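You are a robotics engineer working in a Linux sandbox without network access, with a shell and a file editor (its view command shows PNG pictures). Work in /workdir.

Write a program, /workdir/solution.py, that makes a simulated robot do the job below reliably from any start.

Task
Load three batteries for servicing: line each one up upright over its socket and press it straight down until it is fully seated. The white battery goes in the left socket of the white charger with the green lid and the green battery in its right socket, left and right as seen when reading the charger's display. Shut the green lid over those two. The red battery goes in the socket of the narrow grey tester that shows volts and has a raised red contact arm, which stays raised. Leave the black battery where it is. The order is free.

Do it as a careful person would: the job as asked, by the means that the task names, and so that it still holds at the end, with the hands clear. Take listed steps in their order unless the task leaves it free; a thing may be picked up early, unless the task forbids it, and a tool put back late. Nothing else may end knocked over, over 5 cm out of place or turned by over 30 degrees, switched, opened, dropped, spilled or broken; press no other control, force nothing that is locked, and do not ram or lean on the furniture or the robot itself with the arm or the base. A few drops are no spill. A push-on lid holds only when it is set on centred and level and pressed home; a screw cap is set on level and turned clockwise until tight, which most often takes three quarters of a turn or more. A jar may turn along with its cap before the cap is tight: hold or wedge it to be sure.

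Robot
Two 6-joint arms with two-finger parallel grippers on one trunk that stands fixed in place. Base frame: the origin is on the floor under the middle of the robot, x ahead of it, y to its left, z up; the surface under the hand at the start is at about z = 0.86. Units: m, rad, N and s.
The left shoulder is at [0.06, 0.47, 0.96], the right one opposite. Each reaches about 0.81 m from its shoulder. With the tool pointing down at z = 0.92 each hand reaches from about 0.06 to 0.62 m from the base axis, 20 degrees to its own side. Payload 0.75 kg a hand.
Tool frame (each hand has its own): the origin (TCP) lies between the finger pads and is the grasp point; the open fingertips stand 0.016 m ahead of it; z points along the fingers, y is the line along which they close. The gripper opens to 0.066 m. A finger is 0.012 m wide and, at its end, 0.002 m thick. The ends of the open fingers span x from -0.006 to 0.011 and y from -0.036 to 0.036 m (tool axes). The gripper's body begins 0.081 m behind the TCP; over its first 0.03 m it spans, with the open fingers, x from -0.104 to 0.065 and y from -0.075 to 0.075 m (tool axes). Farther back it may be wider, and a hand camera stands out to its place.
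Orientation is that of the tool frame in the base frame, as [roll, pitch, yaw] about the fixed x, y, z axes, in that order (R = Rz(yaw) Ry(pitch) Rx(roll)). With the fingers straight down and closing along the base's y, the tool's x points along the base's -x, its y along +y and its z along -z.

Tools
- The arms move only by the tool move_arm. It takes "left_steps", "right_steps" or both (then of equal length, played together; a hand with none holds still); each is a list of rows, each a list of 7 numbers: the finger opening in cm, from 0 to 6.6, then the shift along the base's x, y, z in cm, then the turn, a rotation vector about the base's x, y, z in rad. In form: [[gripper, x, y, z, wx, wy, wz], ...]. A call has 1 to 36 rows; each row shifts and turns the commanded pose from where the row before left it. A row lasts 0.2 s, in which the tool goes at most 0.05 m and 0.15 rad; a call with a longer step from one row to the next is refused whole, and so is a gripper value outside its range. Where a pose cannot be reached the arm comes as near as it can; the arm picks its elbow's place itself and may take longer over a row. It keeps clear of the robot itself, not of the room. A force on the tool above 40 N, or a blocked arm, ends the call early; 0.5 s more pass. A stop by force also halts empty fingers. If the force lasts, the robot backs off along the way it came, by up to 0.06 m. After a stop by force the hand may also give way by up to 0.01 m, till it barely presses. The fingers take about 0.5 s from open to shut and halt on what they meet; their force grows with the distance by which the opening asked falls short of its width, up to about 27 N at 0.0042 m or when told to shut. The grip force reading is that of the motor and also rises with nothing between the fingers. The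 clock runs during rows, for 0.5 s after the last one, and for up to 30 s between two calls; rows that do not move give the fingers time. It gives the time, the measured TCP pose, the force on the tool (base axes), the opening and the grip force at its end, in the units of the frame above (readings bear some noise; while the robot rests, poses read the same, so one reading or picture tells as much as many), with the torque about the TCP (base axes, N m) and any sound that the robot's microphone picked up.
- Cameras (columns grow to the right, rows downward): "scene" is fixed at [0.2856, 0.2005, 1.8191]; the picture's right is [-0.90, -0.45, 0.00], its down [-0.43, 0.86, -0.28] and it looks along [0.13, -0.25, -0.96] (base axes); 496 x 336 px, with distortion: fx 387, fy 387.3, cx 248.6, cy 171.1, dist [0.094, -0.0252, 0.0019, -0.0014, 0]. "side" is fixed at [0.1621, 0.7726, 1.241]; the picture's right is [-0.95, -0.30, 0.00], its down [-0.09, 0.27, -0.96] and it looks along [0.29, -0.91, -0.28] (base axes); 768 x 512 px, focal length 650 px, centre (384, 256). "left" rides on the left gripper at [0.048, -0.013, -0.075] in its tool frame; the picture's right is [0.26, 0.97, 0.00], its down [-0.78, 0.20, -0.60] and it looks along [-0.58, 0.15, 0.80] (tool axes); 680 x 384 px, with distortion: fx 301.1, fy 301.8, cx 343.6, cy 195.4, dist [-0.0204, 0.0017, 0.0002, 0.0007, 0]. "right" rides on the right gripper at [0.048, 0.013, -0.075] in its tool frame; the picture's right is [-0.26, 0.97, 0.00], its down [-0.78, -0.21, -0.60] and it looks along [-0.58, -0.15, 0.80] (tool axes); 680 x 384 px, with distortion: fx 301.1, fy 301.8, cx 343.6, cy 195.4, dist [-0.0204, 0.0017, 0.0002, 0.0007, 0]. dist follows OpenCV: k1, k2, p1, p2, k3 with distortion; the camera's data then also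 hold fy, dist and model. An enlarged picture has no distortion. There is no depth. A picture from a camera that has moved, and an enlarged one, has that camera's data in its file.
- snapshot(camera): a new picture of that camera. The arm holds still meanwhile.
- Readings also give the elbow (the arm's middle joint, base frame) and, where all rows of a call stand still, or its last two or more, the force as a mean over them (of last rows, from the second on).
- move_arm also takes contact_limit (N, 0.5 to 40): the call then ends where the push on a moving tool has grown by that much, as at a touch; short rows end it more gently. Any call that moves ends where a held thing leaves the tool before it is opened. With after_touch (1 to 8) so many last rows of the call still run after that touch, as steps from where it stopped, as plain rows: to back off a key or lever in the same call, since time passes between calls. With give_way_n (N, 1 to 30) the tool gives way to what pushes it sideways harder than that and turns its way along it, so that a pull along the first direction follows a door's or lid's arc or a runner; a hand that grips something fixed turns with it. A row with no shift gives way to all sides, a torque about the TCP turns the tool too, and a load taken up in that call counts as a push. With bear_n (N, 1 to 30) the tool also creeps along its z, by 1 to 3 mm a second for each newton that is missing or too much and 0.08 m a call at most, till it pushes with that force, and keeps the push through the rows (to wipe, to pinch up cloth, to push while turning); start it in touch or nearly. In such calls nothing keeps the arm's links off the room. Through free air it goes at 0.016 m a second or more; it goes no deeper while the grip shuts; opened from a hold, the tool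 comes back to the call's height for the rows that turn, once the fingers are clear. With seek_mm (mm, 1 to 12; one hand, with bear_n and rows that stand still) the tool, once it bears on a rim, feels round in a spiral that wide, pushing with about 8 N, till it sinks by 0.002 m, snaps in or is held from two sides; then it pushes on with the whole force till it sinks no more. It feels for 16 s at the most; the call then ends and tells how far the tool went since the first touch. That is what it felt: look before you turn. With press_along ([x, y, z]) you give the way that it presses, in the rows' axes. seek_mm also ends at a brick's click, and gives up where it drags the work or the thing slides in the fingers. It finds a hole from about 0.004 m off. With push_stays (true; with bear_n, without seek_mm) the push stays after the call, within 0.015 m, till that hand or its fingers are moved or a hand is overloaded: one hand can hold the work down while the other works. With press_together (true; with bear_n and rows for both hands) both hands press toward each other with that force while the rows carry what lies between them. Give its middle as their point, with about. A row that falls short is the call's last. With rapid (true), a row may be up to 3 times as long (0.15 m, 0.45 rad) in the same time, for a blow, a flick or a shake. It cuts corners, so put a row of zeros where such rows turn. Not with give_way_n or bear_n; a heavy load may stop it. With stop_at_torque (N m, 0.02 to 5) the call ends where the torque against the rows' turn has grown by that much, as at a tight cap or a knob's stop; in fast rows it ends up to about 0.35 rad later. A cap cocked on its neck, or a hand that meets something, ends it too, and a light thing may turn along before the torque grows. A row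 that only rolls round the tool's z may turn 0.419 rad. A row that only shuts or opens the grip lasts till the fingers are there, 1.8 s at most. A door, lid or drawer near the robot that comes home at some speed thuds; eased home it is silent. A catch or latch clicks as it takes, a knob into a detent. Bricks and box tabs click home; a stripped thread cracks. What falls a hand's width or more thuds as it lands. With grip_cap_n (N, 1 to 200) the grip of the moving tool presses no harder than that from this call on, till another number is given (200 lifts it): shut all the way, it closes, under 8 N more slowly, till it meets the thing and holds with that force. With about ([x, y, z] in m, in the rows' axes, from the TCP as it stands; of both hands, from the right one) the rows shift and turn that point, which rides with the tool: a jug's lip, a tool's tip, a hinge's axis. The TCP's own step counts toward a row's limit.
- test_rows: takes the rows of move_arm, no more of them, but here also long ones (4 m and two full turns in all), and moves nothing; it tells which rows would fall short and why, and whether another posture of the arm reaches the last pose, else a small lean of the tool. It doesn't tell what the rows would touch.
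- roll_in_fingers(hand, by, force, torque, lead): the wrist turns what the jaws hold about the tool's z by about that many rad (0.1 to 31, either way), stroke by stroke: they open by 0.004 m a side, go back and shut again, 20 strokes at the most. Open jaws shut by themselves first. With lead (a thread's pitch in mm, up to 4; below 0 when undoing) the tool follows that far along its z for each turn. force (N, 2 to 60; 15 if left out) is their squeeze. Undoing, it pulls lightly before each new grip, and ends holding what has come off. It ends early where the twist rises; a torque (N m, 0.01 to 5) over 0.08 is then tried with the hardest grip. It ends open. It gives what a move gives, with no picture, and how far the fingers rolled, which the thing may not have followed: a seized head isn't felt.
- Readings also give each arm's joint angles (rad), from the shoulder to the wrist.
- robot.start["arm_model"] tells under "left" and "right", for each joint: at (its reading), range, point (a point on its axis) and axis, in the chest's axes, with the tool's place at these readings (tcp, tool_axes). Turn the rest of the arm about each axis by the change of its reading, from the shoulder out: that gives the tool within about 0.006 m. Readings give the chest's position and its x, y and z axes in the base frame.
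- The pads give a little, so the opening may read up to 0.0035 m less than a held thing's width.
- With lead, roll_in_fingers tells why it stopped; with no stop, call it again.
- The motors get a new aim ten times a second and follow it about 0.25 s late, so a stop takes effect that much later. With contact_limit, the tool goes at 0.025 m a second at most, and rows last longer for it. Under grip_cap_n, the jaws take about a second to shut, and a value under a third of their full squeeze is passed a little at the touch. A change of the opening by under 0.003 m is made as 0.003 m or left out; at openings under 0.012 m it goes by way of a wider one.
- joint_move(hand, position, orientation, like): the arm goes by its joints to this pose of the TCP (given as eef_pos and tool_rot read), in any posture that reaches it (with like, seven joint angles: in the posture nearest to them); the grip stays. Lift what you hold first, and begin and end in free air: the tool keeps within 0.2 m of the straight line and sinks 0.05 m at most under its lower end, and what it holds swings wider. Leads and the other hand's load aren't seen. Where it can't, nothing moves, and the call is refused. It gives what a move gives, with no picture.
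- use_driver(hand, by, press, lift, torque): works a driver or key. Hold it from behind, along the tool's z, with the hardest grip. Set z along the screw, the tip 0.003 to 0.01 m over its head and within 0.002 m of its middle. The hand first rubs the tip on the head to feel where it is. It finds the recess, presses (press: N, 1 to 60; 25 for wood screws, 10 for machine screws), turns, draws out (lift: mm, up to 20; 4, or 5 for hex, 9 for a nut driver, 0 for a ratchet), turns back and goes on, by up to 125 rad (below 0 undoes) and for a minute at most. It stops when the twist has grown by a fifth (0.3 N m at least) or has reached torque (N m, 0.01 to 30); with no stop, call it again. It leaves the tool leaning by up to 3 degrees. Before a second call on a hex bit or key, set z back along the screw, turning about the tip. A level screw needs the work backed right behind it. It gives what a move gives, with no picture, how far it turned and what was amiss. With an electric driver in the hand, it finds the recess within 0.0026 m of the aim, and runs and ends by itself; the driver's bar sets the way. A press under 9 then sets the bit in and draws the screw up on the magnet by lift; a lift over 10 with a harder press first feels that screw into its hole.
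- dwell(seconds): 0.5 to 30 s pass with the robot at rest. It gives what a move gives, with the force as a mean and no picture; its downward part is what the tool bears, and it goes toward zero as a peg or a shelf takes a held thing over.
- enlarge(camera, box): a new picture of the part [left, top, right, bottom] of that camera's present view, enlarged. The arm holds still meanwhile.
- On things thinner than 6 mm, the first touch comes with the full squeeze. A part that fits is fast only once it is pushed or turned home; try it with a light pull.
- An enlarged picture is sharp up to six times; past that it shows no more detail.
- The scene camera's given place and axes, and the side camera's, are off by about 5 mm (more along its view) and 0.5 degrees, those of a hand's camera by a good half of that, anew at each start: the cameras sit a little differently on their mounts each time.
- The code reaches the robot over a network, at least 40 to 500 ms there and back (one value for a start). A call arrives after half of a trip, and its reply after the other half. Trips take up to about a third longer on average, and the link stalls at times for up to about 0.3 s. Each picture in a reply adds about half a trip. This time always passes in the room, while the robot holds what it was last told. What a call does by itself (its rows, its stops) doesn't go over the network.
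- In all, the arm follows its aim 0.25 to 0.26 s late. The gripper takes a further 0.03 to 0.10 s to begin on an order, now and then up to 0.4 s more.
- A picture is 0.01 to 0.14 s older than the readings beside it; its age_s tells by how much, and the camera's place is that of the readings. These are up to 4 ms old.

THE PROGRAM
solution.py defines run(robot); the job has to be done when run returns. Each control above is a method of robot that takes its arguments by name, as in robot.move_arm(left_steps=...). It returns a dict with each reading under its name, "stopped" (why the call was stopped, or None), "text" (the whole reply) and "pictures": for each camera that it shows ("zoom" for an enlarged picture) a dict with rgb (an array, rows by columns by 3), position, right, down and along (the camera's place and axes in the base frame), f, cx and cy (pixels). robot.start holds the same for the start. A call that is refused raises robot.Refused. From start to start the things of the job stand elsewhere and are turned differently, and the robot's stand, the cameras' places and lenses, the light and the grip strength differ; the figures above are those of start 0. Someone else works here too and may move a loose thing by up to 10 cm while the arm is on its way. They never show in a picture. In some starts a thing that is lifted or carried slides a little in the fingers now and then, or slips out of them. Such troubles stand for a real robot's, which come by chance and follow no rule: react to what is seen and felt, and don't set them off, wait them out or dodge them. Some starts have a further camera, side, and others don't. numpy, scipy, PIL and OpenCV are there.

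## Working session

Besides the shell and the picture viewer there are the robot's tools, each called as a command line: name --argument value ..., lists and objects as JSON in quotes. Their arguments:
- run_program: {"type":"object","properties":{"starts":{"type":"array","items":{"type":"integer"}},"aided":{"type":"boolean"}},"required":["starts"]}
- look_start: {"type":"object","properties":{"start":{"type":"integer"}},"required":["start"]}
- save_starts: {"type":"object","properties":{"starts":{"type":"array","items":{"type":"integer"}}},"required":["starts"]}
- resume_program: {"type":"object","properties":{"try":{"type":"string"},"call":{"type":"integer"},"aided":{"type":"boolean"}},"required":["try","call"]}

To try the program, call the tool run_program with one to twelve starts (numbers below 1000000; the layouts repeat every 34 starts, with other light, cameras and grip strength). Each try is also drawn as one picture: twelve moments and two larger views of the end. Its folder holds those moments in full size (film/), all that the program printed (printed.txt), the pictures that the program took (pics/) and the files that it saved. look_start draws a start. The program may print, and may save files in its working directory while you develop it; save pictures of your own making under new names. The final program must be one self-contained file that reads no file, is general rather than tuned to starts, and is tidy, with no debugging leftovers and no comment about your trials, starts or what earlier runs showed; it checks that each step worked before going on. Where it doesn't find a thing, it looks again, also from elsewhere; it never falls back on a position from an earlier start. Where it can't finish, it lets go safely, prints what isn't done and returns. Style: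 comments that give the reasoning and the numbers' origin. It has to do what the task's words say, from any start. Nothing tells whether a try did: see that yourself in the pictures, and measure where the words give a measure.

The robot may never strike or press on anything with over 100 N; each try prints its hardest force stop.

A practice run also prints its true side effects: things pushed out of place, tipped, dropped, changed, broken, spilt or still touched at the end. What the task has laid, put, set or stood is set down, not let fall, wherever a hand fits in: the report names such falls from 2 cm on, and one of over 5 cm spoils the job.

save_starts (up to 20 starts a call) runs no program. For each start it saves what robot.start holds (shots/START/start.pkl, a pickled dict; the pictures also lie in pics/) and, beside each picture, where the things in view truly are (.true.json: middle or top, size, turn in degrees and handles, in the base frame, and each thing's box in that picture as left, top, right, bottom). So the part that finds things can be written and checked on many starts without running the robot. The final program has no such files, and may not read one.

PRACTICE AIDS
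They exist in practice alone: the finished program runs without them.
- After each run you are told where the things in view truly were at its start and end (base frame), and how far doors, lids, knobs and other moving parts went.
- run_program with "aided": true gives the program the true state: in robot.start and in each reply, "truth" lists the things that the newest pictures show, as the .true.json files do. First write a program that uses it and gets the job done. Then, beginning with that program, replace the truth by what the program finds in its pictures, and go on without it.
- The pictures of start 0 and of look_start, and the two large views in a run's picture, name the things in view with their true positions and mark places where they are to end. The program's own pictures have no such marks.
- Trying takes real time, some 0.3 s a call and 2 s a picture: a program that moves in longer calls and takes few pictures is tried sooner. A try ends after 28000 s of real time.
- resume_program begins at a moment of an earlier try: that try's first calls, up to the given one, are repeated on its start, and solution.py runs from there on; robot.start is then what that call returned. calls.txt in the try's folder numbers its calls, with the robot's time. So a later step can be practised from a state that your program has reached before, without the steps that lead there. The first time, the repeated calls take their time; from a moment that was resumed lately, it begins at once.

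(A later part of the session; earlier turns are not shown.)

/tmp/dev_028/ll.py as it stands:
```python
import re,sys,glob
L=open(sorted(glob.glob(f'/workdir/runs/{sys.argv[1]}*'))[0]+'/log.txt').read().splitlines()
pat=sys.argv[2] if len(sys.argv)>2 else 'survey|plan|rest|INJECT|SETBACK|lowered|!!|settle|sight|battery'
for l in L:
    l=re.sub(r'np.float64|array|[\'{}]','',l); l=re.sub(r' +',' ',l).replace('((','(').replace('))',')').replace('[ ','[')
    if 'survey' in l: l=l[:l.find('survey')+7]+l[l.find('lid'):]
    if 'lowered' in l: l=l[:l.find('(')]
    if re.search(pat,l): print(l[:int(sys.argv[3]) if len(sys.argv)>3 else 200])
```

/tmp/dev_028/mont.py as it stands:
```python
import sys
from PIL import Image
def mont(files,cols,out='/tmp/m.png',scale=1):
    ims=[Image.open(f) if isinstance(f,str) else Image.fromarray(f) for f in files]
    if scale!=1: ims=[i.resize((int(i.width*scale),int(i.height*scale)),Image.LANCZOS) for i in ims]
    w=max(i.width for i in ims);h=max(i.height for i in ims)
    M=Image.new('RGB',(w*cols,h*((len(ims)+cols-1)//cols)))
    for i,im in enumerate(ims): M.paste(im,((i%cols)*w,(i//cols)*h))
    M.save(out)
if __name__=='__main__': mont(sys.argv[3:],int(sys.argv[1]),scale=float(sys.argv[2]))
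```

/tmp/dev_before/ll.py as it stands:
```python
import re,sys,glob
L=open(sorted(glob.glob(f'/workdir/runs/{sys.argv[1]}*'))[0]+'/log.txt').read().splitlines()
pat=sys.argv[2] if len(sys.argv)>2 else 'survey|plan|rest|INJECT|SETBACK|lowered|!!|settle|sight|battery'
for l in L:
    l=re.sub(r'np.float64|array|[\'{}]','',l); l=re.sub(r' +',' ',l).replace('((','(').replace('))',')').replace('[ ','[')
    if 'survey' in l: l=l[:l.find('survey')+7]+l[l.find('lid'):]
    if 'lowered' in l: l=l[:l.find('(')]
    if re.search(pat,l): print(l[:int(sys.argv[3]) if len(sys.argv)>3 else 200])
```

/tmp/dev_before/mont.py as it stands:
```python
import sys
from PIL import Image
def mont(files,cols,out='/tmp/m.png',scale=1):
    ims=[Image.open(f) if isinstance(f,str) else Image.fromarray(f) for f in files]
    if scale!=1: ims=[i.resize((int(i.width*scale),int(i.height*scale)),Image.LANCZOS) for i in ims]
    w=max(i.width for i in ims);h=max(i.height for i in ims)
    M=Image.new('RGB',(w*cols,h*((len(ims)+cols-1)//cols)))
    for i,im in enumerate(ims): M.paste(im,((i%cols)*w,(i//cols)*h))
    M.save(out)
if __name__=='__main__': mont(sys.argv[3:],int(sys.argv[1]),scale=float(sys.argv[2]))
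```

```bash
cd /workdir; cat dev/p_plan.py; cat dev/p_debug.py; cat dev/mk.sh
```

```text
# ----------------------------------------------------------------------------------------------
# Planning. The charger is too far off for an upright hand, so a battery is gripped with the tool
# leaning, and keeps that lean until it is in its socket. It is round, so the heading is free at
# either end. `place` is a battery's pose on the bench or in a socket, with the hand on its -x side,
# and `held` its pose in the tool's frame. Costs only rank the choices: about 1 is a mild drawback,
# 10 and more a detour or a tight squeeze.
# ----------------------------------------------------------------------------------------------
PAD = mm(2, 0, 8)  # the middle of the pads, in the tool's frame
TIP = mm(2, 0, 15)  # as far in as a lying battery gets before the fingertips meet the bench
GRIP_HEIGHT = 0.043  # over the foot: the fingertips then stay 8 mm over the rim of the socket
MOST_LEAN = np.radians(57)  # beyond this the camera loses sight of the socket
ROOMY, TIGHT, WIDEST = 0.036, 0.024, 0.066  # openings that leave 11, 5 and (endwise) 8 mm a side
HAND_POINTS = skin(finger_shapes(ROOMY) + wrist_shapes(), 0.014)
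WRIST_CORNERS = np.vstack([shape.corners for shape in wrist_shapes()])
Grip = collections.namedtuple("Grip", "held opening width", defaults=(ROOMY, 2 * CELL_RADIUS))


@functools.cache
def finger_points(gap):
    """Points along the edges and across the faces of both fingers' wedges and roots."""
    return np.vstack([spaced(a, b, 0.005) for shape in finger_shapes(gap) if not isinstance(shape, Rod)
                      for a, b in itertools.combinations(shape.corners, 2)])


def grip_at(lean, pinch=PAD, spin=0.0, height=GRIP_HEIGHT):
    """`held` for a tool that leans so far from the battery's axis, and is spun so far about its own."""
    R = tool_axes(0, lean) @ about_z(spin)
    return Pose(height * UP - R @ pinch, R).inv()


def lean_of(held):
    return np.arctan2(-held.R[0, 2], -held.R[2, 2])


def lying_grips():
    """The grips for a lying battery, each with a cost for the detours that it takes. The best goes straight
    into the socket, the next stand it on the bench, and the rest only lay it somewhere better."""
    for lean, spin, height, opening in itertools.product(np.radians(np.arange(45, 136, 10)), (0, np.pi),
                                                         (GRIP_HEIGHT, 0.025, 0.007), (ROOMY, TIGHT)):
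        detour = 12 if lean > MOST_LEAN or height < 0.02 else 5 if spin or height < GRIP_HEIGHT else 0
        yield detour + 3 * (opening == TIGHT), Grip(grip_at(lean, TIP, spin, height), opening)
    # Close beside something there is no room for a finger, so it is taken by its ends.
    for roll, spin in itertools.product(np.radians(np.arange(-40, 41, 10)), (-np.pi / 2, np.pi / 2)):
        yield 15, Grip(grip_at(np.pi / 2, TIP, spin, MIDDLE[2]) @ Pose(R=about_z(roll)), WIDEST, CELL_LENGTH)


def to_battery(place, held):
    """The tool's stations on its way to grip a battery. From each the camera, which rides behind the
    fingers and looks ahead, has all of the battery in view."""
    return [place @ held.inv() @ Pose(offset) for offset in mm((20, 0, -80), (7, 0, -28), (0, 0, 0))]


def to_socket(place, held):
    """The tool's stations on its way to a socket: the foot passes 8 mm over the rim, then goes straight down."""
    return [place @ Pose(offset) @ held.inv() for offset in mm((-60, 0, 40), (-25, 0, 34), (0, 0, 30), (0, 0, 0))]


class Aim:
    """Where to hold a battery's foot over its socket, in the axes of `place`. The foot may truly lie some
    way from where it is seen, most of all along the line of sight. Each landing on the rim tells more."""
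    ERRORS = grid(mm(6, 4, 0), 0.0005)

    def __init__(self):
        self.odds = np.exp(-np.linalg.norm(self.ERRORS / mm(2, 1, 1), axis=1))

    def enters(self, foot):
        """The chance, for each error, of a foot seen there: it has 2 mm a side, and 0.6 mm of rounded edges."""
        return expit((0.0026 - np.abs(foot + self.ERRORS)[:, :2]) / 0.0005).prod(1)

    def best(self):
        return max(self.ERRORS, key=lambda foot: self.odds @ self.enters(foot))

    def landed(self, foot, sight):
        """Take in a landing. A foot that meets the rim too soon is most likely farther off than it looks;
        the height of a touch is good to a millimetre."""
        early = foot[2] - (RIM - FLOOR) + self.ERRORS[:, 0] * sight[2] / sight[0]
        self.odds *= (1 - self.enters(foot)) * (0.3 + 1 / (1 + (early / 0.001) ** 2))


def crowding(obstacles, poses, margin=0.025, points=HAND_POINTS):
    """A cost that grows as the hand comes within `margin` of anything, in the worst of these poses."""
    distances, _ = obstacles.points.query([pose(points) for pose in poses], distance_upper_bound=margin)
    nearness = (1 - distances / margin).clip(0)
    return 2 * np.max(np.sum(nearness ** 2, axis=1)) + 8 * nearness.max() ** 3


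def effort(hand, obstacles, place, grip, stations=to_battery):
    """The cost of a way in; infinite if the arm doesn't reach or the hand would touch something."""
    poses = stations(place, grip.held)
    cost, heading = hand.strain(poses), hand.heading(poses[-1])
    # The fingers need room on their way in, and to shut: their roots pass over what stands behind the grip.
    fingers = np.vstack([poses[-2](finger_points(grip.opening)), poses[-1](finger_points(grip.opening)),
                         poses[-1](finger_points(grip.width))])
    # The wrist keeps 12 mm off the bench; with the tool no flatter than 65 degrees the forearm stays high.
    lowest = min(poses[-1](WRIST_CORNERS)[:, 2].min() - 0.012, fingers[:, 2].min() + 0.003)
    if not np.isfinite(cost) or lowest < obstacles.ground or -poses[-1].R[2, 2] < np.cos(np.radians(65)):
        return np.inf
    room = gaps(obstacles.shapes, fingers).min()
    if room < 0.002:
        return np.inf
    # The hand would rather face away from its shoulder and from the robot, and have a free sight.
    points = np.vstack([HAND_POINTS, np.linspace(hand.mount.p, grip.held(0.02 * UP), 12)[:8]])
    return (cost + 0.3 * (heading - hand.bearing(place.p)) ** 2 + 0.1 * heading ** 2
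            + crowding(obstacles, poses, points=points) + 3000 * max(0, 0.006 - room))


def cheapest(options):
    """Of tuples that begin with a cost."""
    return min(options, key=lambda option: option[0], default=(np.inf, None))


def best_upright(hand, obstacles, foot, grip, stations=to_battery):
    """The cost and place of the best way for this hand to face a battery that stands at `foot`."""
    places = [Pose(foot, about_z(hand.bearing(foot) + off)) for off in np.radians(np.arange(-100, 101, 10))]
    return cheapest((effort(hand, obstacles, place, grip, stations), place) for place in places)


def plan_pick(bench, hands, colour, cell):
    """The hand, place and grip with which to pick this battery up. A grip that won't do for the socket
    comes last: the battery then has to be put down and gripped anew."""
    obstacles, options = bench.obstacles(but=cell), []
    for hand in hands:
        if cell.stands():
            for lean in np.radians(np.arange(15, 56, 5)):
                put, _ = best_upright(hand, obstacles, bench.socket(colour), Grip(grip_at(lean)), to_socket)
                get, place = best_upright(hand, obstacles, cell.pose.p, Grip(grip_at(lean)))
                # The more the tool leans, the less the camera sees of the socket.
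                view = 4 * lean ** 2 + 60 * max(0, lean - np.pi / 4)
                options.append((get + view + (put if np.isfinite(put) else 60), hand, place, Grip(grip_at(lean))))
        else:
            options += [(detour + effort(hand, obstacles, cell.pose, grip), hand, cell.pose, grip)
                        for detour, grip in lying_grips()]
    cost, *plan = cheapest(options)
    if not np.isfinite(cost):
        cell.doubts += 1  # it may be something else, so that looking on will find the real one
        raise Setback(f"no hand reaches the {colour} battery")
    return plan


def plan_rest(bench, hand):
    """A free place on the bench for the held battery. It is stood up if the grip allows; else it is laid
    so that it can be gripped for standing it up."""
    obstacles, spots, grip = bench.obstacles(), bench.vacant(hand.colour), Grip(hand.held)
    cost, place = cheapest(best_upright(hand, obstacles, spot, grip) for spot in spots)
    if cost > 20:
        raising = Grip(grip_at(np.radians(55), TIP))
        # Of a lying battery's turns about its own axis, the one that has the tool over it.
        roll = about_z(np.arctan2(-hand.held.R[2, 1], hand.held.R[2, 0]))
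        places = [Pose(spot + CELL_RADIUS * UP, about_z(a) @ about_y(np.pi / 2)) @ Pose(-MIDDLE)
                  for spot in spots for a in np.radians(np.arange(0, 360, 15))]
        laid = [(effort(hand, obstacles, p @ Pose(R=roll), grip) + effort(hand, obstacles, p, raising) + 10,
                 p @ Pose(R=roll)) for p in places]
        cost, place = cheapest([(cost, place), *laid])
    if not np.isfinite(cost):
        raise Setback(f"there is no free spot for the {hand.colour} battery")
    return place


def route(hand, obstacles, target):
    """The poses over the hand and over its target between which it crosses: no higher than it takes to
    pass everything with room to spare."""
    points = np.vstack([HAND_POINTS, hand.held(np.outer(mm(0, 24, 48), UP))]) if hand.held else HAND_POINTS
    options = []
    for height in np.arange(0.11, 0.28, 0.02):
        corners = [hand.raised(pose, height) for pose in (hand.pose(), target)]
        across = hand.swing(*corners, 0.03)
        lowest = min(pose(points)[:, 2].min() for pose in across) - BENCH
        # 55 mm clears a standing battery, even one that no camera has seen.
        cost = crowding(obstacles, across, 0.045, points) + 10 * height + 300 * max(0, 0.055 - lowest)
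        options.append((cost, corners))
    return cheapest(options)[1]


# The lid is so light that it slams as soon as it is tipped past the vertical. So the open hand takes
# its side edge between the fingers, askew: the rear finger tips it, and the front one bears it down.
# The way of the front fingertip, from the hinge in the charger's axes, for a hand coming from the right:
LID_WAY = mm((-8, 9, 36),  # 12 mm before the open lid; the rear fingertip is 10 mm in behind its edge
             (-30, 13, 36),  # the lid tips over and leans on the front finger
             (-54, 4, 36),
             (-65, -10, 22),  # the rear finger is out of the lid's way again
             (-73, -10, 6),  # from here on 18 mm under the tab's edge, which would wedge on a finger
             (-77, -10, -7),  # that did not follow its arc
             (-79, -10, -19))


def lid_poses(charger, heading, lean):
    """The tool's poses for shutting the lid: a place to look from, the way of the lid, and the way out."""
    side, R = np.sign(heading), tool_axes(heading, lean)
    tips = HINGE + LID_WAY * [1, side, 1]
    back = about_z(heading) @ [-1, 0, 0]
    tips = [tips[0] + 0.07 * back + 0.02 * UP, tips[0] + 0.035 * back, *tips, tips[-1] + 0.02 * back]
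    return [charger @ Pose(tip - R @ mm(2, 34 * side, 20), R) for tip in tips]


def plan_lid(bench, hands):
    obstacles, options = bench.obstacles(but="charger"), []
    for hand, heading, lean in itertools.product(hands, np.radians([-48, -42, -36, 36, 42, 48]),
                                                 np.radians(np.arange(40, 66, 5))):
        poses = lid_poses(bench.places["charger"], heading, lean)
        options.append((hand.strain(poses) + crowding(obstacles, poses) + 30 * (abs(heading) - np.radians(42)) ** 2
                        + 10 * (lean - np.radians(50)) ** 2, hand, poses))
    cost, *plan = cheapest(options)
    if not np.isfinite(cost):
        raise Setback("no hand reaches the lid")
    return plan
import pickle, time, traceback
SEATED=[]
INJECT={}
np.set_printoptions(precision=1,suppress=True,linewidth=220)
DBG=dict(n=0,truth={},robot=None,log=open('log.txt','w'),fits=[])
def say(*a): print(f"[{DBG['n']}]",*a,file=DBG['log'],flush=True)
class Spy:
    def __init__(s,r): s.r=r; s.start=r.start; s.Refused=r.Refused; s.note(r.start)
    def note(s,rep):
        T=rep.get('truth')
        if T: DBG['truth']=T['things'] if isinstance(T,dict) else T
        for t in DBG['truth']:
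            if t['name']=='battery charger lid' and abs(t['now']-DBG.get('lid',100.2))>.25:
                DBG['lid']=t['now']; j=DBG.get('job'); h=j and j.hands[1]
                say('LID',t['now'],j and (j.bench.places['charger'].inv()(h.pose()(mm(2,34,20)))-HINGE)*1000)
    def __getattr__(s,k):
        def f(**a):
            rep=getattr(s.r,k)(**a); DBG['n']+=1
            if DBG.get('job'): DBG['job'].hands[0].readings.update(rep)
            if rep.get('pictures'): DBG['pic']=list(rep['pictures'].values())[0]
            s.note(rep); DBG.setdefault('calls',[]).append((k,a,{x:v for x,v in rep.items() if x not in('pictures','text')}))
            odd=[x for x in rep if 'stops so far' not in x and 'joints allow' not in x and 'mean force' not in x and x!='taken' and 'times; it' not in x and x not in s.start and x not in('stopped','text','pictures','truth')]
            if rep['stopped'] or odd: say('!!',k,rep['stopped'],{x:rep[x] for x in odd})
            return rep
        return f
def T_():
    out=[]
    for t in DBG['truth']:
        if 'batter' in t['name'] and ('rechargeable' in t['name'] or 'alkaline' in t['name']): out.append(t)
    return out
def true_near(p):
    c=[(np.linalg.norm(np.array(t['centre'])-p),i,t) for i,t in enumerate(T_()) if 'centre' in t]
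    return min(c)[2] if c else None
def true_well(p):
    c=[np.array(t['top']) for t in DBG['truth'] if 'well' in t['name'] and 'top' in t]
    return min(c,key=lambda w:np.linalg.norm(w-p)) if c else None
_track=track
def track(*a,**k):
    f=_track(*a,**k); DBG['fits'].append(f"{f.share:.2f}/{f.count}"); return f
_refine=refine
def refine(*a,**k):
    f=_refine(*a,**k); DBG['fine']=f'{f.share:.2f}/{f.count}'; return f
def fits():
    s=' '.join(DBG['fits']); DBG['fits'].clear(); return s
def wrap(cls,name,after):
    f=getattr(cls,name)
    def g(self,*a,**k):
        hand=a[0] if a and isinstance(a[0],Hand) else self if isinstance(self,Hand) else None
        before=(hand.pose(),hand.held,hand.mount) if hand else None
        try: r=f(self,*a,**k)
        except Setback as e: say(name,'SETBACK',e,fits()[-9:]); raise
        after(self,before,r,*a,**k); return r
    setattr(cls,name,g)
def dpose(a,b): return f"d={(b.p-a.p)*1000} r={np.degrees(turn_of(b.R@a.R.T))}"
def load_state(job,hand,colour):
    B=hand.pose()@hand.held; s=job.bench.socket(colour); t=true_near(B(MIDDLE)); w=true_well(s)
    out=f"est mid-sock {(B(MIDDLE)-s)*1000} lean {np.degrees(B.R[:2,2])}"
    if t and w is not None: out+=f" err {(B(MIDDLE)-s-np.array(t['centre'])+w)*1000} tilt {t.get('tilt')}"
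        
    return out
wrap(Job,'sight',lambda s,b,r,hand,view,dev,*a,**k: say('sight',hand.name,dev,fits()[-9:],dpose(b[0],hand.pose())))
wrap(Hand,'find_mount',lambda s,b,r,view: say('mount',s.name,fits(),dpose(b[2],s.mount)))
wrap(Job,'sight_battery',lambda s,b,r,hand,col,cell,sp,**k: say('battery',col,fits()[-9:],(hand.pose().p-b[0].p)*1000,'pad-axis',(hand.pose()(PAD)-cell.pose.p)*1000))
wrap(Job,'sight_load',lambda s,b,r,hand,view: say('load',hand.colour,fits()[-9:],DBG.get('fine'),dpose(b[1],hand.held),load_state(s,hand,hand.colour)))
wrap(Job,'is_seated',lambda s,b,r,hand: say('seated',r,DBG.get('fine'),load_state(s,hand,hand.colour)))
wrap(Aim,'landed',lambda s,b,r,foot,sight: say('landed',foot*1000,'sight',unit(sight),'next',s.best()*1000))
wrap(Bench,'survey',lambda s,b,r: say('survey',{d:(p.p[:2]*1000,round(np.degrees(turn_of(p.R)[2]),1)) for d,p in s.places.items()},'lid',round(np.degrees(s.lid)),sorted(s.seated),{c:(k.pose.p[:2]*1000,round(float(k.belief(c)),2),'' if k.stands() else 'LYING') for c,k in s.named().items()},len(s.cells)))
wrap(Job,'lower',lambda s,b,r,hand,*a: say('lowered to',round(r[2]*1000,1),' '.join(DBG.pop('steps',[]))))
_settle=Hand.settle
def settle(s,target,near,**k):
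    n=DBG['n']; r=_settle(s,target,near,**k)
    if not r: say('  settle',r,DBG['n']-n,dpose(target,s.pose()))
    return r
Hand.settle=settle
_lower=Job.lower
def lower(s,hand,goal,*b):
    f=hand.follow; DBG['steps']=[]
    def follow(*a,**k):
        r=f(*a,**k); d=(hand.pose().p-goal.p)*1000; DBG['steps'].append(f"({d[0]:.1f},{d[1]:.1f},{d[2]:.1f}|{hand.read('contact_force')[2]:.0f})"); return r
    hand.follow=follow
    try: return _lower(s,hand,goal,*b)
    finally: del hand.follow
Job.lower=lower
_plan=plan_pick
def plan_pick(b,h,c,cell):
    r=_plan(b,h,c,cell); say('plan',c,r[0].name,'lean',round(np.degrees(lean_of(r[2].held))),'heading',round(np.degrees(r[0].heading(r[1]@r[2].held.inv()))),'open',r[2].opening,'at',round(r[2].held.inv()(TIP)[2]*1000),'' if cell.stands() else 'LYING'); return r
_rest=plan_rest
def plan_rest(b,h):
    r=_rest(b,h); say('rest',h.colour,r.p*1000,'axis',r.R[:,2]*100,'hd',round(np.degrees(h.heading(r@h.held.inv())))); return r
_take=take
def take(robot,camera,box=None):
    v=_take(robot,camera,box); j=DBG.get('job')
    if j and camera!='scene':
        h=[h for h in j.hands if h.name==camera][0]
        DBG.setdefault('states',{})[DBG['n']]=dict(hand=camera,pose=(h.pose().p,h.pose().R),mount=(h.mount.p,h.mount.R),colour=h.colour,held=h.held and (h.held.p,h.held.R),gap=float(h.read('finger_gap')),places={d:(p.p,p.R) for d,p in j.bench.places.items()},cells={c:(k.pose.p,k.pose.R) for c,k in j.bench.named().items()},lid=j.bench.lid,seated=set(j.bench.seated),carried=set(j.bench.carried),truth=DBG['truth'],zoom=box is not None,pic=h.held and DBG['pic'])
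    return v
_survey=Bench.survey
def survey(b):
    _survey(b)
    DBG.setdefault('surveys',{})[DBG['n']]=dict(places={d:(p.p,p.R) for d,p in b.places.items()},seated=set(b.seated),lid=b.lid,truth=DBG['truth'])
    k=DBG['nsurvey']=DBG.get('nsurvey',0)+1
    if k in INJECT.get('move',{}):
        what,d,a=INJECT['move'][k]; say('INJECT move',what,d,a)
        if what in b.places: b.places[what]=Pose(b.places[what].p+[*d,0],about_z(a)@b.places[what].R)
        elif what in b.named(): c=b.named()[what]; c.pose=c.pose.shifted([*d,0])
Bench.survey=survey
_follow=Hand.follow
def follow(h,poses,still=1):
    if h.held and len(poses)>1 and h.colour in INJECT.get('drop',{}):
        k=DBG['ncarry']=DBG.get('ncarry',0)+1
        when=INJECT['drop'][h.colour][0]
        if k==when or when=='high' and (poses[-1]@h.held).p[2]>BENCH+.06 or when=='across' and np.linalg.norm((poses[-1].p-h.pose().p)[:2])>.04:
            m=max(1,int(len(poses)*INJECT['drop'].pop(h.colour)[1])); _follow(h,poses[:m],0)
            say('INJECT drop',h.colour,(h.pose()@h.held).p*1000)
            h.robot.move_arm(**{h.name+'_steps':[[1.7,.5,.3,.5,0,0,0]]*3+[[0,0,0,0,0,0,0]]*3})
            return _follow(h,[],1)
    return _follow(h,poses,still)
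Hand.follow=follow
_pick=Job.pick
def pick(*a):
    DBG['npick']=DBG.get('npick',0)+1; DBG['ncarry']=0; _pick(*a)
    if a[2] in INJECT.get('shove',{}):
        d,yaw=INJECT['shove'].pop(a[2]); b=a[0].bench; what=SOCKETS[a[2]][0]; say('INJECT shove',what,d,yaw)
        b.places[what]=Pose(b.places[what].p+[*d,0],about_z(yaw)@b.places[what].R)
Job.pick=pick
_insert=Job.insert
def insert(s,hand):
    if hand.colour not in INJECT.get('lay',[]): return _insert(s,hand)
    INJECT['lay'].remove(hand.colour); rng=DBG.setdefault('rng',np.random.default_rng(int(abs(s.bench.places['charger'].p[0])*1e7)))
    dev=SOCKETS[hand.colour][0]; side=rng.choice([-1,1]); w=1 if dev=='charger' else .6
    xy=rng.uniform(-45,-15) if w==1 else rng.uniform(-55,-40),side*w*rng.uniform(15,40); a=rng.uniform(-.6,.6); tilt=np.radians(22)*(rng.random()<.8)
    _,place=best_upright(hand,s.bench.obstacles(),s.bench.socket(hand.colour),Grip(hand.held),to_socket)
    B=Pose(s.bench.places[dev](mm(*xy,30)),turn(side*tilt*np.array([np.cos(a),np.sin(a),0]))@place.R)@hand.held.inv()
    s.travel(hand,B.shifted(.03*UP)); s.sight(hand,hand.look(),dev,.005,.02); hand.settle(B,.003); say('INJECT lay',hand.colour,np.round(xy),round(np.degrees(tilt)))
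    hand.held=hand.colour=None; hand.set_fingers(.05); hand.settle(hand.pose().shifted(.05*UP),.01)
    raise Setback('laid')
Job.insert=insert
_best=best_upright
def best_upright(hand,obstacles,foot,grip,stations=to_battery):
    c,place=_best(hand,obstacles,foot,grip,stations)
    if stations is to_socket and hand.held and place and hand.colour in INJECT.get('aim',{}):
        e=mm(*INJECT['aim'][hand.colour]); say('INJECT aim',e*1000); place=place@Pose(e)
    return c,place
def run(robot):
    DBG['robot']=robot
    j=DBG['job']=Job(Spy(robot))
    j.bench.seated=set(SEATED)
    try: j.run()
    except Exception: print(traceback.format_exc())
    pickle.dump(DBG.get('states'),open('states.pkl','wb')); pickle.dump(DBG.get('surveys'),open('surveys.pkl','wb')); pickle.dump(DBG.get('calls'),open('calls.pkl','wb')); say('end')
#!/bin/bash
/workdir/dev/build.sh p_head p_geom p_shapes p_view p_things p_hand p_find p_bench p_plan p_job "$@"; python3 -c "import ast;ast.parse(open('/workdir/solution.py').read())"; python3 -m pyflakes /workdir/solution.py 2>/dev/null | head
```

```bash
cd /workdir; cp -r dev /tmp/dev_034_full 2>/dev/null; mkdir -p /tmp/dev_034; cp dev/p_*.py /tmp/dev_034/; dev/mk.sh p_debug; cat dev/cc.py; ls runs | tail -5
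```

```text
import pickle,sys,glob,numpy as np
np.set_printoptions(precision=1,suppress=True,linewidth=200)
d=sorted(glob.glob(f'/workdir/runs/{sys.argv[1]}*'))[0]; C=pickle.load(open(d+'/calls.pkl','rb')); h=sys.argv[2]
for n in range(int(sys.argv[3]),int(sys.argv[4])+1):
    k,a,r=C[n-1]
    if k!='move_arm': print(n,k,a); continue
    rows=np.array(a.get(h+'_steps',[[0]*7]))
    print(n,f"t{r['time_s']:.1f} rows{len(rows)} g{rows[0,0]:.1f} sum",rows[:,1:4].sum(0)*10,np.degrees(rows[:,4:].sum(0)),'pos',np.array(r[h+'_eef_pos'])*1000,'gap',round(r[h+'_finger_gap']*1000,1),'F',r[h+'_gripper_force'],r[h+'_contact_force'],(r['stopped'] or '')[:60])
034_start60773
034_start663186
034_start806305
034_start874166
034_start882143
```

run_program --starts '[247786]' --aided true

```text
start 247786: the program ran to its end; ended at 360 s after 285 calls; force stops 0; side effects: none; picture: runs/035_start247786/film.png
truly, at the start (base frame, m): rechargeable battery middle [0.47, -0.037, 0.885], turned -31.0 degrees; battery charger first well top [0.62, -0.07, 0.882], turned -90.0 degrees; rechargeable battery middle [0.485, -0.164, 0.885], turned -31.0 degrees; battery charger second well top [0.62, -0.13, 0.882], turned -90.0 degrees; battery charger lid middle [0.669, -0.1, 0.97], turned to 100.2 degrees (shut 0.0, open 105.0); alkaline battery middle [0.432, 0.291, 0.885], turned -109.0 degrees; battery tester well top [0.52, 0.07, 0.882], turned -90.0 degrees; alkaline battery middle [0.39, -0.12, 0.885], turned 90.0 degrees; light bulb middle [0.458, -0.34, 0.917], turned 90.0 degrees; battery tester test button middle [0.482, 0.042, 0.885], slid to -0.0 (shut 0.0, open 0.003); battery tester contact lid middle [0.568, 0.07, 0.97], turned to 100.1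 degrees (shut 0.0, open 105.0); battery tester middle [0.5, 0.07, 0.898], turned -90.0 degrees; light bulb middle [0.458, -0.435, 0.917], turned 90.0 degrees; bulb stand middle [0.458, -0.435, 0.871], turned -90.0 degrees; battery charger middle [0.6, -0.1, 0.896], turned -90.0 degrees; hard drive middle [0.428, 0.385, 0.873], turned -90.0 degrees
truly, at the end (base frame, m): rechargeable battery middle [0.618, -0.071, 0.907], turned -35.0 degrees; battery charger first well top [0.62, -0.07, 0.882], turned -90.0 degrees; rechargeable battery middle [0.618, -0.131, 0.907], turned -46.0 degrees; battery charger second well top [0.62, -0.13, 0.882], turned -90.0 degrees; battery charger lid middle [0.628, -0.1, 0.937], turned to 0.4 degrees (shut 0.0, open 105.0); alkaline battery middle [0.522, 0.07, 0.907], turned -157.0 degrees; battery tester well top [0.52, 0.07, 0.882], turned -90.0 degrees; alkaline battery middle [0.39, -0.12, 0.885], turned 90.0 degrees; light bulb middle [0.458, -0.34, 0.917], turned 90.0 degrees; hard drive middle [0.428, 0.385, 0.873], turned -90.0 degrees
truly, parts that move: battery charger lid turns from 0 (shut) to 105 (open) degrees: 100.2 at the start, 0.4 to 105 on the way, 0.4 at the end; battery tester test button slides from 0 (shut) to 3 (open) mm: -0 at the start, -0 to -0 on the way, -0 at the end; battery tester contact lid turns from 0 (shut) to 105 (open) degrees: 100.1 at the start, 100.1 to 100.2 on the way, 100.2 at the end; bulb tester test button slides from 0 (shut) to 3 (open) mm: -0 at the start, -0 to -0 on the way, -0 at the end; drive eraser start button slides from 0 (shut) to 3 (open) mm: -0 at the start, -0 to -0 on the way, -0 at the end; drive eraser drawer slides from 0 (shut) to 170 (open) mm: 0 at the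 start, 0 to 0 on the way, 0 at the end
```

```bash
cd /workdir; dev/mk.sh; P=runs/034_start247786/pics; python3 dev/mont.py 2 1 $P/046_right.png $P/050_right.png $P/064_right.png $P/065_zoom.png $P/101_right.png $P/109_right.png; python3 dev/ll.py 035_start247786 'plan|lowered|seated|load' 260
```

```text
[15] plan white right lean 45 heading 16 open 0.036 at 38 
[30] load white 0.69/117 0.69/249 d=[-0.6 0.3 1.1] r=[0.2 -1.2 -0.2] est mid-sock [-147.6 35.2 55.4] lean [-1.3 -0.6] err [-0.6 0.2 0.4] tilt 1
[34] load white 0.70/115 0.65/249 d=[-0. 0. 0.1] r=[-0. -0.1 0. ] est mid-sock [-58.7 -6.3 66.1] lean [0.1 -0.3] err [-0.7 -0.3 0.1] tilt 0
[37] load white 0.69/117 0.65/250 d=[0.2 0. -0.2] r=[0. 0.3 -0. ] est mid-sock [-24.4 -2.5 58. ] lean [0.5 -0.1] err [-0.4 -0.5 -0. ] tilt 0
[41] load white 0.69/117 0.67/249 d=[-0. -0. 0.1] r=[-0. -0. 0.] est mid-sock [1.3 0. 55.2] lean [0. -0.] err [-0.7 0. 0.2] tilt 1
[67] lowered to 0.2 
[68] seated True 0.79/28 est mid-sock [-2. -1.1 24.7] lean [0.4 0.4] err [-0. -0.1 -0.3] tilt 0
[86] plan green right lean 35 heading 25 open 0.036 at 37 
[107] load green 0.76/101 0.68/239 d=[-0.7 0.2 -0.9] r=[0.6 -0.7 -0.4] est mid-sock [-136.3 -32.2 47.4] lean [0.1 0.7] err [-1.3 0.8 0.4] tilt 1
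[112] load green 0.80/101 0.70/240 d=[0. 0.1 -0.1] r=[-0.2 0. 0.1] est mid-sock [-56. -11. 67.] lean [0.1 0.5] err [-1. 0. 0.] tilt 0
[115] load green 0.75/102 0.67/240 d=[0.1 0.1 -0. ] r=[-0.1 0. 0.1] est mid-sock [-22.6 -5.4 59.3] lean [0.1 0.1] err [-0.6 0.6 0.3] tilt 0
[118] load green 0.69/102 0.68/237 d=[0. -0.1 0.2] r=[0.1 0.2 -0.1] est mid-sock [0.5 0.3 54. ] lean [0.3 -0.1] err [-0.5 0.3 -0. ] tilt 1
[136] lowered to 0.4 
[137] seated True 0.72/29 est mid-sock [-2.3 -1.3 25.4] lean [1.1 0.2] err [-0.3 -0.3 0.4] tilt 0
[156] plan red left lean 25 heading 43 open 0.036 at 37 
[171] load red 0.83/92 0.66/252 d=[0.1 -0.4 -0.7] r=[0. -0.1 -0. ] est mid-sock [-86.8 219. 54.2] lean [0. -0.1] err [0.2 -1. 0.2] tilt 0
[176] load red 0.92/92 0.74/252 d=[0.2 -0.1 0.8] r=[-0. -0.3 0. ] est mid-sock [-57.4 11.1 68. ] lean [-0.6 0.3] err [-0.4 -0.9 -0. ] tilt 0
[180] load red 0.92/92 0.71/252 d=[0.1 -0.1 0. ] r=[0.1 0.1 -0.1] est mid-sock [-24.1 6.2 59.4] lean [0.6 -0. ] err [-0.1 -0.8 -0.6] tilt 1
[183] load red 0.89/93 0.76/253 d=[0. 0. -0.1] r=[0. -0. -0.] est mid-sock [-1.3 0.5 55.6] lean [-0. 0.2] err [-0.3 0.5 -0.4] tilt 0
[209] lowered to 1.5 
[211] load red 0.85/61 0.70/178 d=[2.3 -0.4 -0.1] r=[0.4 2.4 -0.2] est mid-sock [0.2 0.2 25.1] lean [2.1 0.1] err [-0.8 0.2 0.1] tilt 0
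[211] seated True 0.70/178 est mid-sock [0.2 0.2 25.1] lean [2.1 0.1] err [-0.8 0.2 0.1] tilt 0
```

View /tmp/m.png

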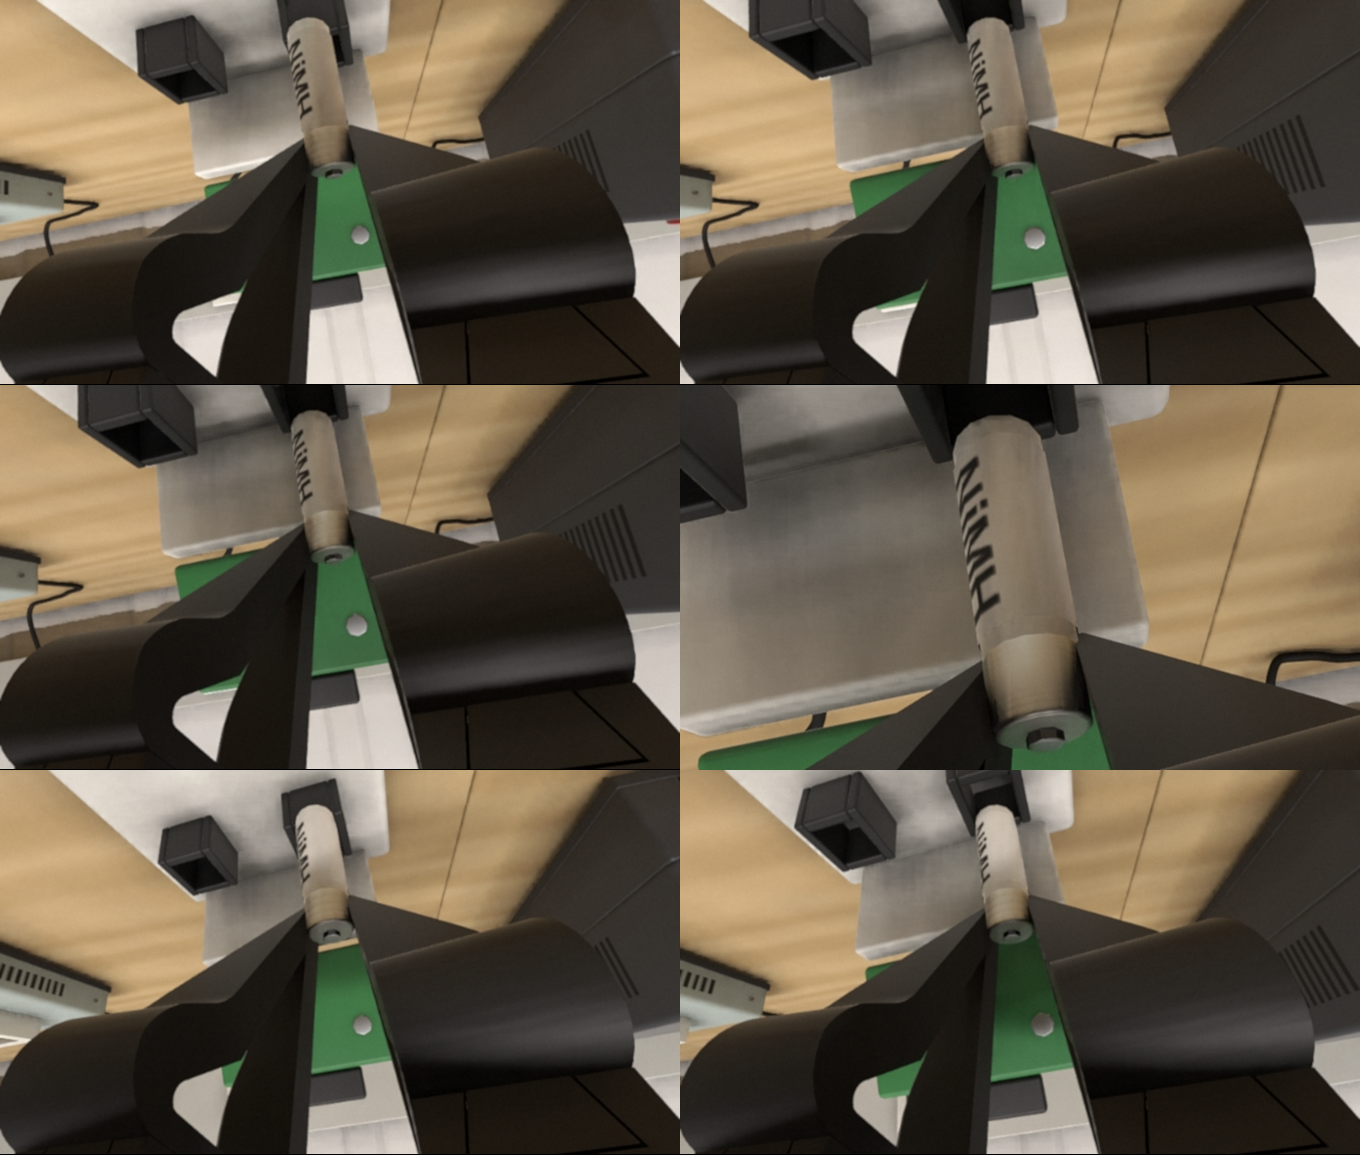

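```bash
cd /workdir; cat > solution.py <<'E'
def run(robot):
    for k, v in robot.start.items():
        if k.startswith("right") or k in ("stopped", "time_s") or "stop" in k or "joints" in k:
            print(k, v)
E
python3 dev/cc.py 035_start247786 right 36 72
```

```text
36 snapshot {'camera': 'right'}
37 enlarge {'camera': 'right', 'box': [272, 0, 365, 185]}
38 t52.1 rows5 g0.0 sum [24.5  2.7 -2.8] [-0.2 -0.5 -0.2] pos [615.9 -68.7 963.8] gap 12.2 F 30.8 [-24.1, -22.4, -3.5] 
39 t53.0 rows2 g0.0 sum [2.1 0.1 0.2] [ 0.5 -0.3  0.2] pos [618.8 -68.9 963.9] gap 12.2 F 30.8 [-24.3, -22.3, -3.1] 
40 snapshot {'camera': 'right'}
41 enlarge {'camera': 'right', 'box': [272, 0, 365, 185]}
42 t56.7 rows2 g0.0 sum [-1.4  0.  -0.2] [-0. -0.  0.] pos [619.5 -68.1 962.8] gap 12.2 F 30.9 [9.4, 8.7, 5.3] 
43 t57.8 rows2 g0.0 sum [-2.1 -0.8  0.9] [-0.4  0.1  0.1] pos [618.1 -69.3 955.6] gap 12.2 F 30.1 [-5.6, -6.0, -1.4] 
44 t59.0 rows3 g0.0 sum [-0.7  0.4  8.1] [ 0.3 -0.4 -0.1] pos [618.5 -69.6 961.3] gap 12.2 F 31.3 [11.2, 11.0, 3.0] 
45 t60.0 rows2 g0.0 sum [-1.1  0.7  2.4] [ 0.3 -0.3  0.2] pos [617.8 -68.2 960.5] gap 12.2 F 31.0 [20.1, 17.2, 3.4] 
46 t61.0 rows2 g0.0 sum [-0.4 -0.7 -3. ] [ 0.4 -0.2 -0.1] pos [616.8 -69.  949.2] gap 12.2 F 30.9 [25.1, 23.3, 1.0] 
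47 t61.9 rows2 g0.0 sum [ 0.5  0.2 -3. ] [ 0.4 -0.6  0.2] pos [617.2 -68.4 941.5] gap 12.2 F 31.3 [27.2, 26.1, -0.2] 
48 t62.9 rows2 g0.0 sum [-0.  -0.4 -3. ] [ 0.3 -0.1 -0.1] pos [616.7 -68.6 938.1] gap 12.2 F 31.1 [27.0, 25.9, -0.3] 
49 t63.9 rows2 g0.0 sum [ 0.5 -0.2 -3. ] [ 0.3 -0.2 -0.1] pos [617.  -67.9 936.8] gap 12.2 F 31.6 [26.5, 26.9, -0.8] 
50 t64.8 rows2 g0.0 sum [ 0.2 -0.9 -3. ] [-0.3 -0.1 -0.1] pos [617.8 -69.2 934.2] gap 12.2 F 30.6 [27.0, 25.3, -0.3] 
51 t65.8 rows2 g0.0 sum [-0.7  0.4 -3. ] [ 0.   0.3 -0. ] pos [617.2 -69.2 934.1] gap 12.2 F 31.1 [26.2, 26.4, 0.1] 
52 t66.8 rows2 g0.0 sum [-0.1  0.4 -3. ] [-0.3  0.3  0. ] pos [617.  -69.4 934.2] gap 12.2 F 30.8 [4.0, 3.6, -4.4] 
53 t67.8 rows2 g0.0 sum [ 0.1  0.6 -3. ] [-0.3  0.3  0.1] pos [616.3 -70.5 936.8] gap 12.2 F 30.9 [-5.6, -6.4, -3.6] 
54 t68.8 rows2 g0.0 sum [ 0.8  1.7 -3. ] [ 0.  -0.1  0.3] pos [617.1 -68.3 937.9] gap 12.2 F 31.2 [1.3, 1.1, 0.4] 
55 t69.7 rows2 g0.0 sum [ 0.1 -0.5 -3. ] [-0.5  0.4 -0.1] pos [617.5 -68.7 938.3] gap 12.2 F 31.0 [-0.4, -1.6, 0.5] 
56 t70.7 rows2 g0.0 sum [-0.3 -0.1 -3. ] [-0.5  0.5 -0. ] pos [616.1 -68.1 940.5] gap 12.2 F 31.4 [-24.2, -21.6, -3.5] 
57 t71.7 rows2 g0.0 sum [ 1.1 -0.7 -3. ] [-0.1 -0.1 -0.5] pos [617.9 -69.6 939.1] gap 12.2 F 30.5 [-20.1, -20.4, -1.9] 
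58 t72.7 rows2 g0.0 sum [-0.7  0.8 -3. ] [0.  0.4 0.4] pos [616.7 -68.3 937.7] gap 12.2 F 30.9 [-10.9, -9.2, 1.1] 
59 t73.6 rows2 g0.0 sum [ 0.5 -0.5 -3. ] [-0.3 -0.1  0. ] pos [617.6 -68.2 937.1] gap 12.2 F 31.0 [-0.8, -0.6, 5.4] 
60 t74.6 rows2 g0.0 sum [-0.4 -0.6 -3. ] [-0.3  0.1  0.1] pos [618.1 -68.5 935. ] gap 12.2 F 30.8 [5.3, 4.9, 5.2] 
61 t75.7 rows2 g0.0 sum [-1.  -0.3 -3. ] [ 0.1  0.3 -0. ] pos [618.3 -68.6 933.8] gap 12.2 F 31.3 [10.1, 10.0, 6.8] 
62 t76.7 rows2 g0.0 sum [-1.2 -0.2 -3. ] [ 0.2  0.5 -0.1] pos [618.3 -68.6 933.7] gap 12.2 F 31.2 [19.0, 18.5, 9.9] 
63 t77.6 rows2 g0.0 sum [-1.2 -0.2 -3. ] [ 0.1  0.5 -0.2] pos [618.  -68.8 933.7] gap 12.2 F 30.3 [6.9, 5.0, 8.0] 
64 t78.6 rows2 g0.0 sum [-0.9  0.  -3. ] [-0.1  0.4 -0.2] pos [616.3 -68.9 933.6] gap 12.2 F 30.8 [-5.9, -7.9, 5.9] 
65 t79.6 rows2 g0.0 sum [ 0.8  0.1 -3. ] [-0.2  0.  -0.1] pos [615.9 -69.  933.4] gap 12.2 F 31.1 [-18.6, -19.2, 4.2] 
66 t80.6 rows2 g0.0 sum [ 1.2  0.2 -3. ] [-0.4 -0.4  0.2] pos [617.  -68.4 932.9] gap 12.2 F 31.4 [4.8, 4.8, 12.0] 
67 t81.5 rows2 g0.0 sum [ 0.1 -0.1 15. ] [-0. -0. -0.] pos [615.4 -69.7 933.3] gap 12.2 F 30.7 [-14.0, -15.4, 0.7] 
68 snapshot {'camera': 'right'}
69 t84.1 rows4 g3.4 sum [0. 0. 0.] [0. 0. 0.] pos [615.5 -69.8 933.7] gap 34.3 F 0.1 [-4.8, -5.9, -1.9] 
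70 t85.5 rows4 g3.4 sum [ 0.2 -0.1 20. ] [-0. -0. -0.] pos [614.7 -69.1 947.5] gap 34.3 F 0.1 [-5.3, -5.6, 1.0] 
71 t87.9 rows9 g3.4 sum [-57.7  -5.4  25.8] [ 0.9 -1.3  0.4] pos [557.9 -75.2 950.6] gap 34.3 F 0.1 [20.3, 20.8, -1.4] 
72 t89.3 rows4 g3.4 sum [ 0.3 -0.1 37.9] [-0.  -0.1 -0.1] pos [559.4 -72.5 983.7] gap 34.3 F 0.1 [-1.2, -1.5, -9.5] 
```

resume_program --try "034_start247786" --call 57

```text
start 247786: the program ran to its end; ended at 76 s after 0 calls; force stops 1, the hardest at 40 N; side effects: nimh is still touched; picture: runs/036_start247786/film.png
truly, at the start (base frame, m): rechargeable battery middle [0.47, -0.037, 0.885], turned -31.0 degrees; battery charger first well top [0.62, -0.07, 0.882], turned -90.0 degrees; rechargeable battery middle [0.485, -0.164, 0.885], turned -31.0 degrees; battery charger second well top [0.62, -0.13, 0.882], turned -90.0 degrees; battery charger lid middle [0.669, -0.1, 0.97], turned to 100.2 degrees (shut 0.0, open 105.0); alkaline battery middle [0.432, 0.291, 0.885], turned -109.0 degrees; battery tester well top [0.52, 0.07, 0.882], turned -90.0 degrees; alkaline battery middle [0.39, -0.12, 0.885], turned 90.0 degrees; light bulb middle [0.458, -0.34, 0.917], turned 90.0 degrees; battery tester test button middle [0.482, 0.042, 0.885], slid to -0.0 (shut 0.0, open 0.003); battery tester contact lid middle [0.568, 0.07, 0.97], turned to 100.1 degrees (shut 0.0, open 105.0); battery tester middle [0.5, 0.07, 0.898], turned -90.0 degrees; light bulb middle [0.458, -0.435, 0.917], turned 90.0 degrees; bulb stand middle [0.458, -0.435, 0.871], turned -90.0 degrees; battery charger middle [0.6, -0.1, 0.896], turned -90.0 degrees; hard drive middle [0.428, 0.385, 0.873], turned -90.0 degrees
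truly, at the end (base frame, m): rechargeable battery middle [0.619, -0.071, 0.909], turned -41.0 degrees; battery charger first well top [0.62, -0.07, 0.882], turned -90.0 degrees; rechargeable battery middle [0.485, -0.164, 0.885], turned -31.0 degrees; battery charger second well top [0.62, -0.13, 0.882], turned -90.0 degrees; battery charger lid middle [0.669, -0.1, 0.97], turned to 100.4 degrees (shut 0.0, open 105.0); alkaline battery middle [0.432, 0.291, 0.885], turned -109.0 degrees; battery tester well top [0.52, 0.07, 0.882], turned -90.0 degrees; battery charger middle [0.6, -0.1, 0.896], turned -90.0 degrees; battery tester contact lid middle [0.568, 0.07, 0.97], turned to 100.1 degrees (shut 0.0, open 105.0); battery tester test button middle [0.482, 0.042, 0.885], slid to -0.0 (shut 0.0, open 0.003); battery tester middle [0.5, 0.07, 0.898], turned -90.0 degrees; drive eraser start button middle [0.703, 0.13, 1.003], slid to -0.0 (shut 0.0, open 0.003); battery charger cord middle [0.806, -0.195, 0.889]; alkaline battery middle [0.39, -0.12, 0.885], turned 90.0 degrees; drive eraser drawer middle [0.7, 0.18, 0.888], slid to 0.0 (shut 0.0, open 0.17); drive eraser middle [0.743, 0.18, 0.93], turned -90.0 degrees
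truly, parts that move: battery charger lid turns from 0 (shut) to 105 (open) degrees: 100.2 at the start, 100.2 to 100.4 on the way, 100.4 at the end; battery tester test button slides from 0 (shut) to 3 (open) mm: -0 at the start, -0 to -0 on the way, -0 at the end; battery tester contact lid turns from 0 (shut) to 105 (open) degrees: 100.1 at the start, 100.1 to 100.1 on the way, 100.1 at the end; bulb tester test button slides from 0 (shut) to 3 (open) mm: -0 at the start, -0 to -0 on the way, -0 at the end; drive eraser start button slides from 0 (shut) to 3 (open) mm: -0 at the start, -0 to -0 on the way, -0 at the end; drive eraser drawer slides from 0 (shut) to 170 (open) mm: 0 at the start, 0 to 0 on the way, 0 at the end
stopped stopped in row 2 (right hand): the force on the tool passed its limit at 40 N (the readings are from after the stop); the commanded pose is now the measured one
time_s 76.3
right_eef_pos [0.6165, -0.0697, 0.9347]
right_tool_rot [-3.089, 0.668, -2.993]
right_contact_force [-21.2, -20.2, -5.9]
right_torque [0.29, -0.1, 0.11]
right_finger_gap 0.0122
right_gripper_force 30.7
right_joint angles [0.737, 1.0, 0.0, 0.506, -0.443, 1.121, 0.693]
right_elbow [0.2709, -0.2788, 1.0719]
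right joints allow a turn about the tool's z of [2.269, -3.665]
stops so far 1, the hardest at 40 N
stopped in row 2 (right hand) the force on the tool passed its limit at 40 N (the readings are from after the stop); the commanded pose is now the measured one
```

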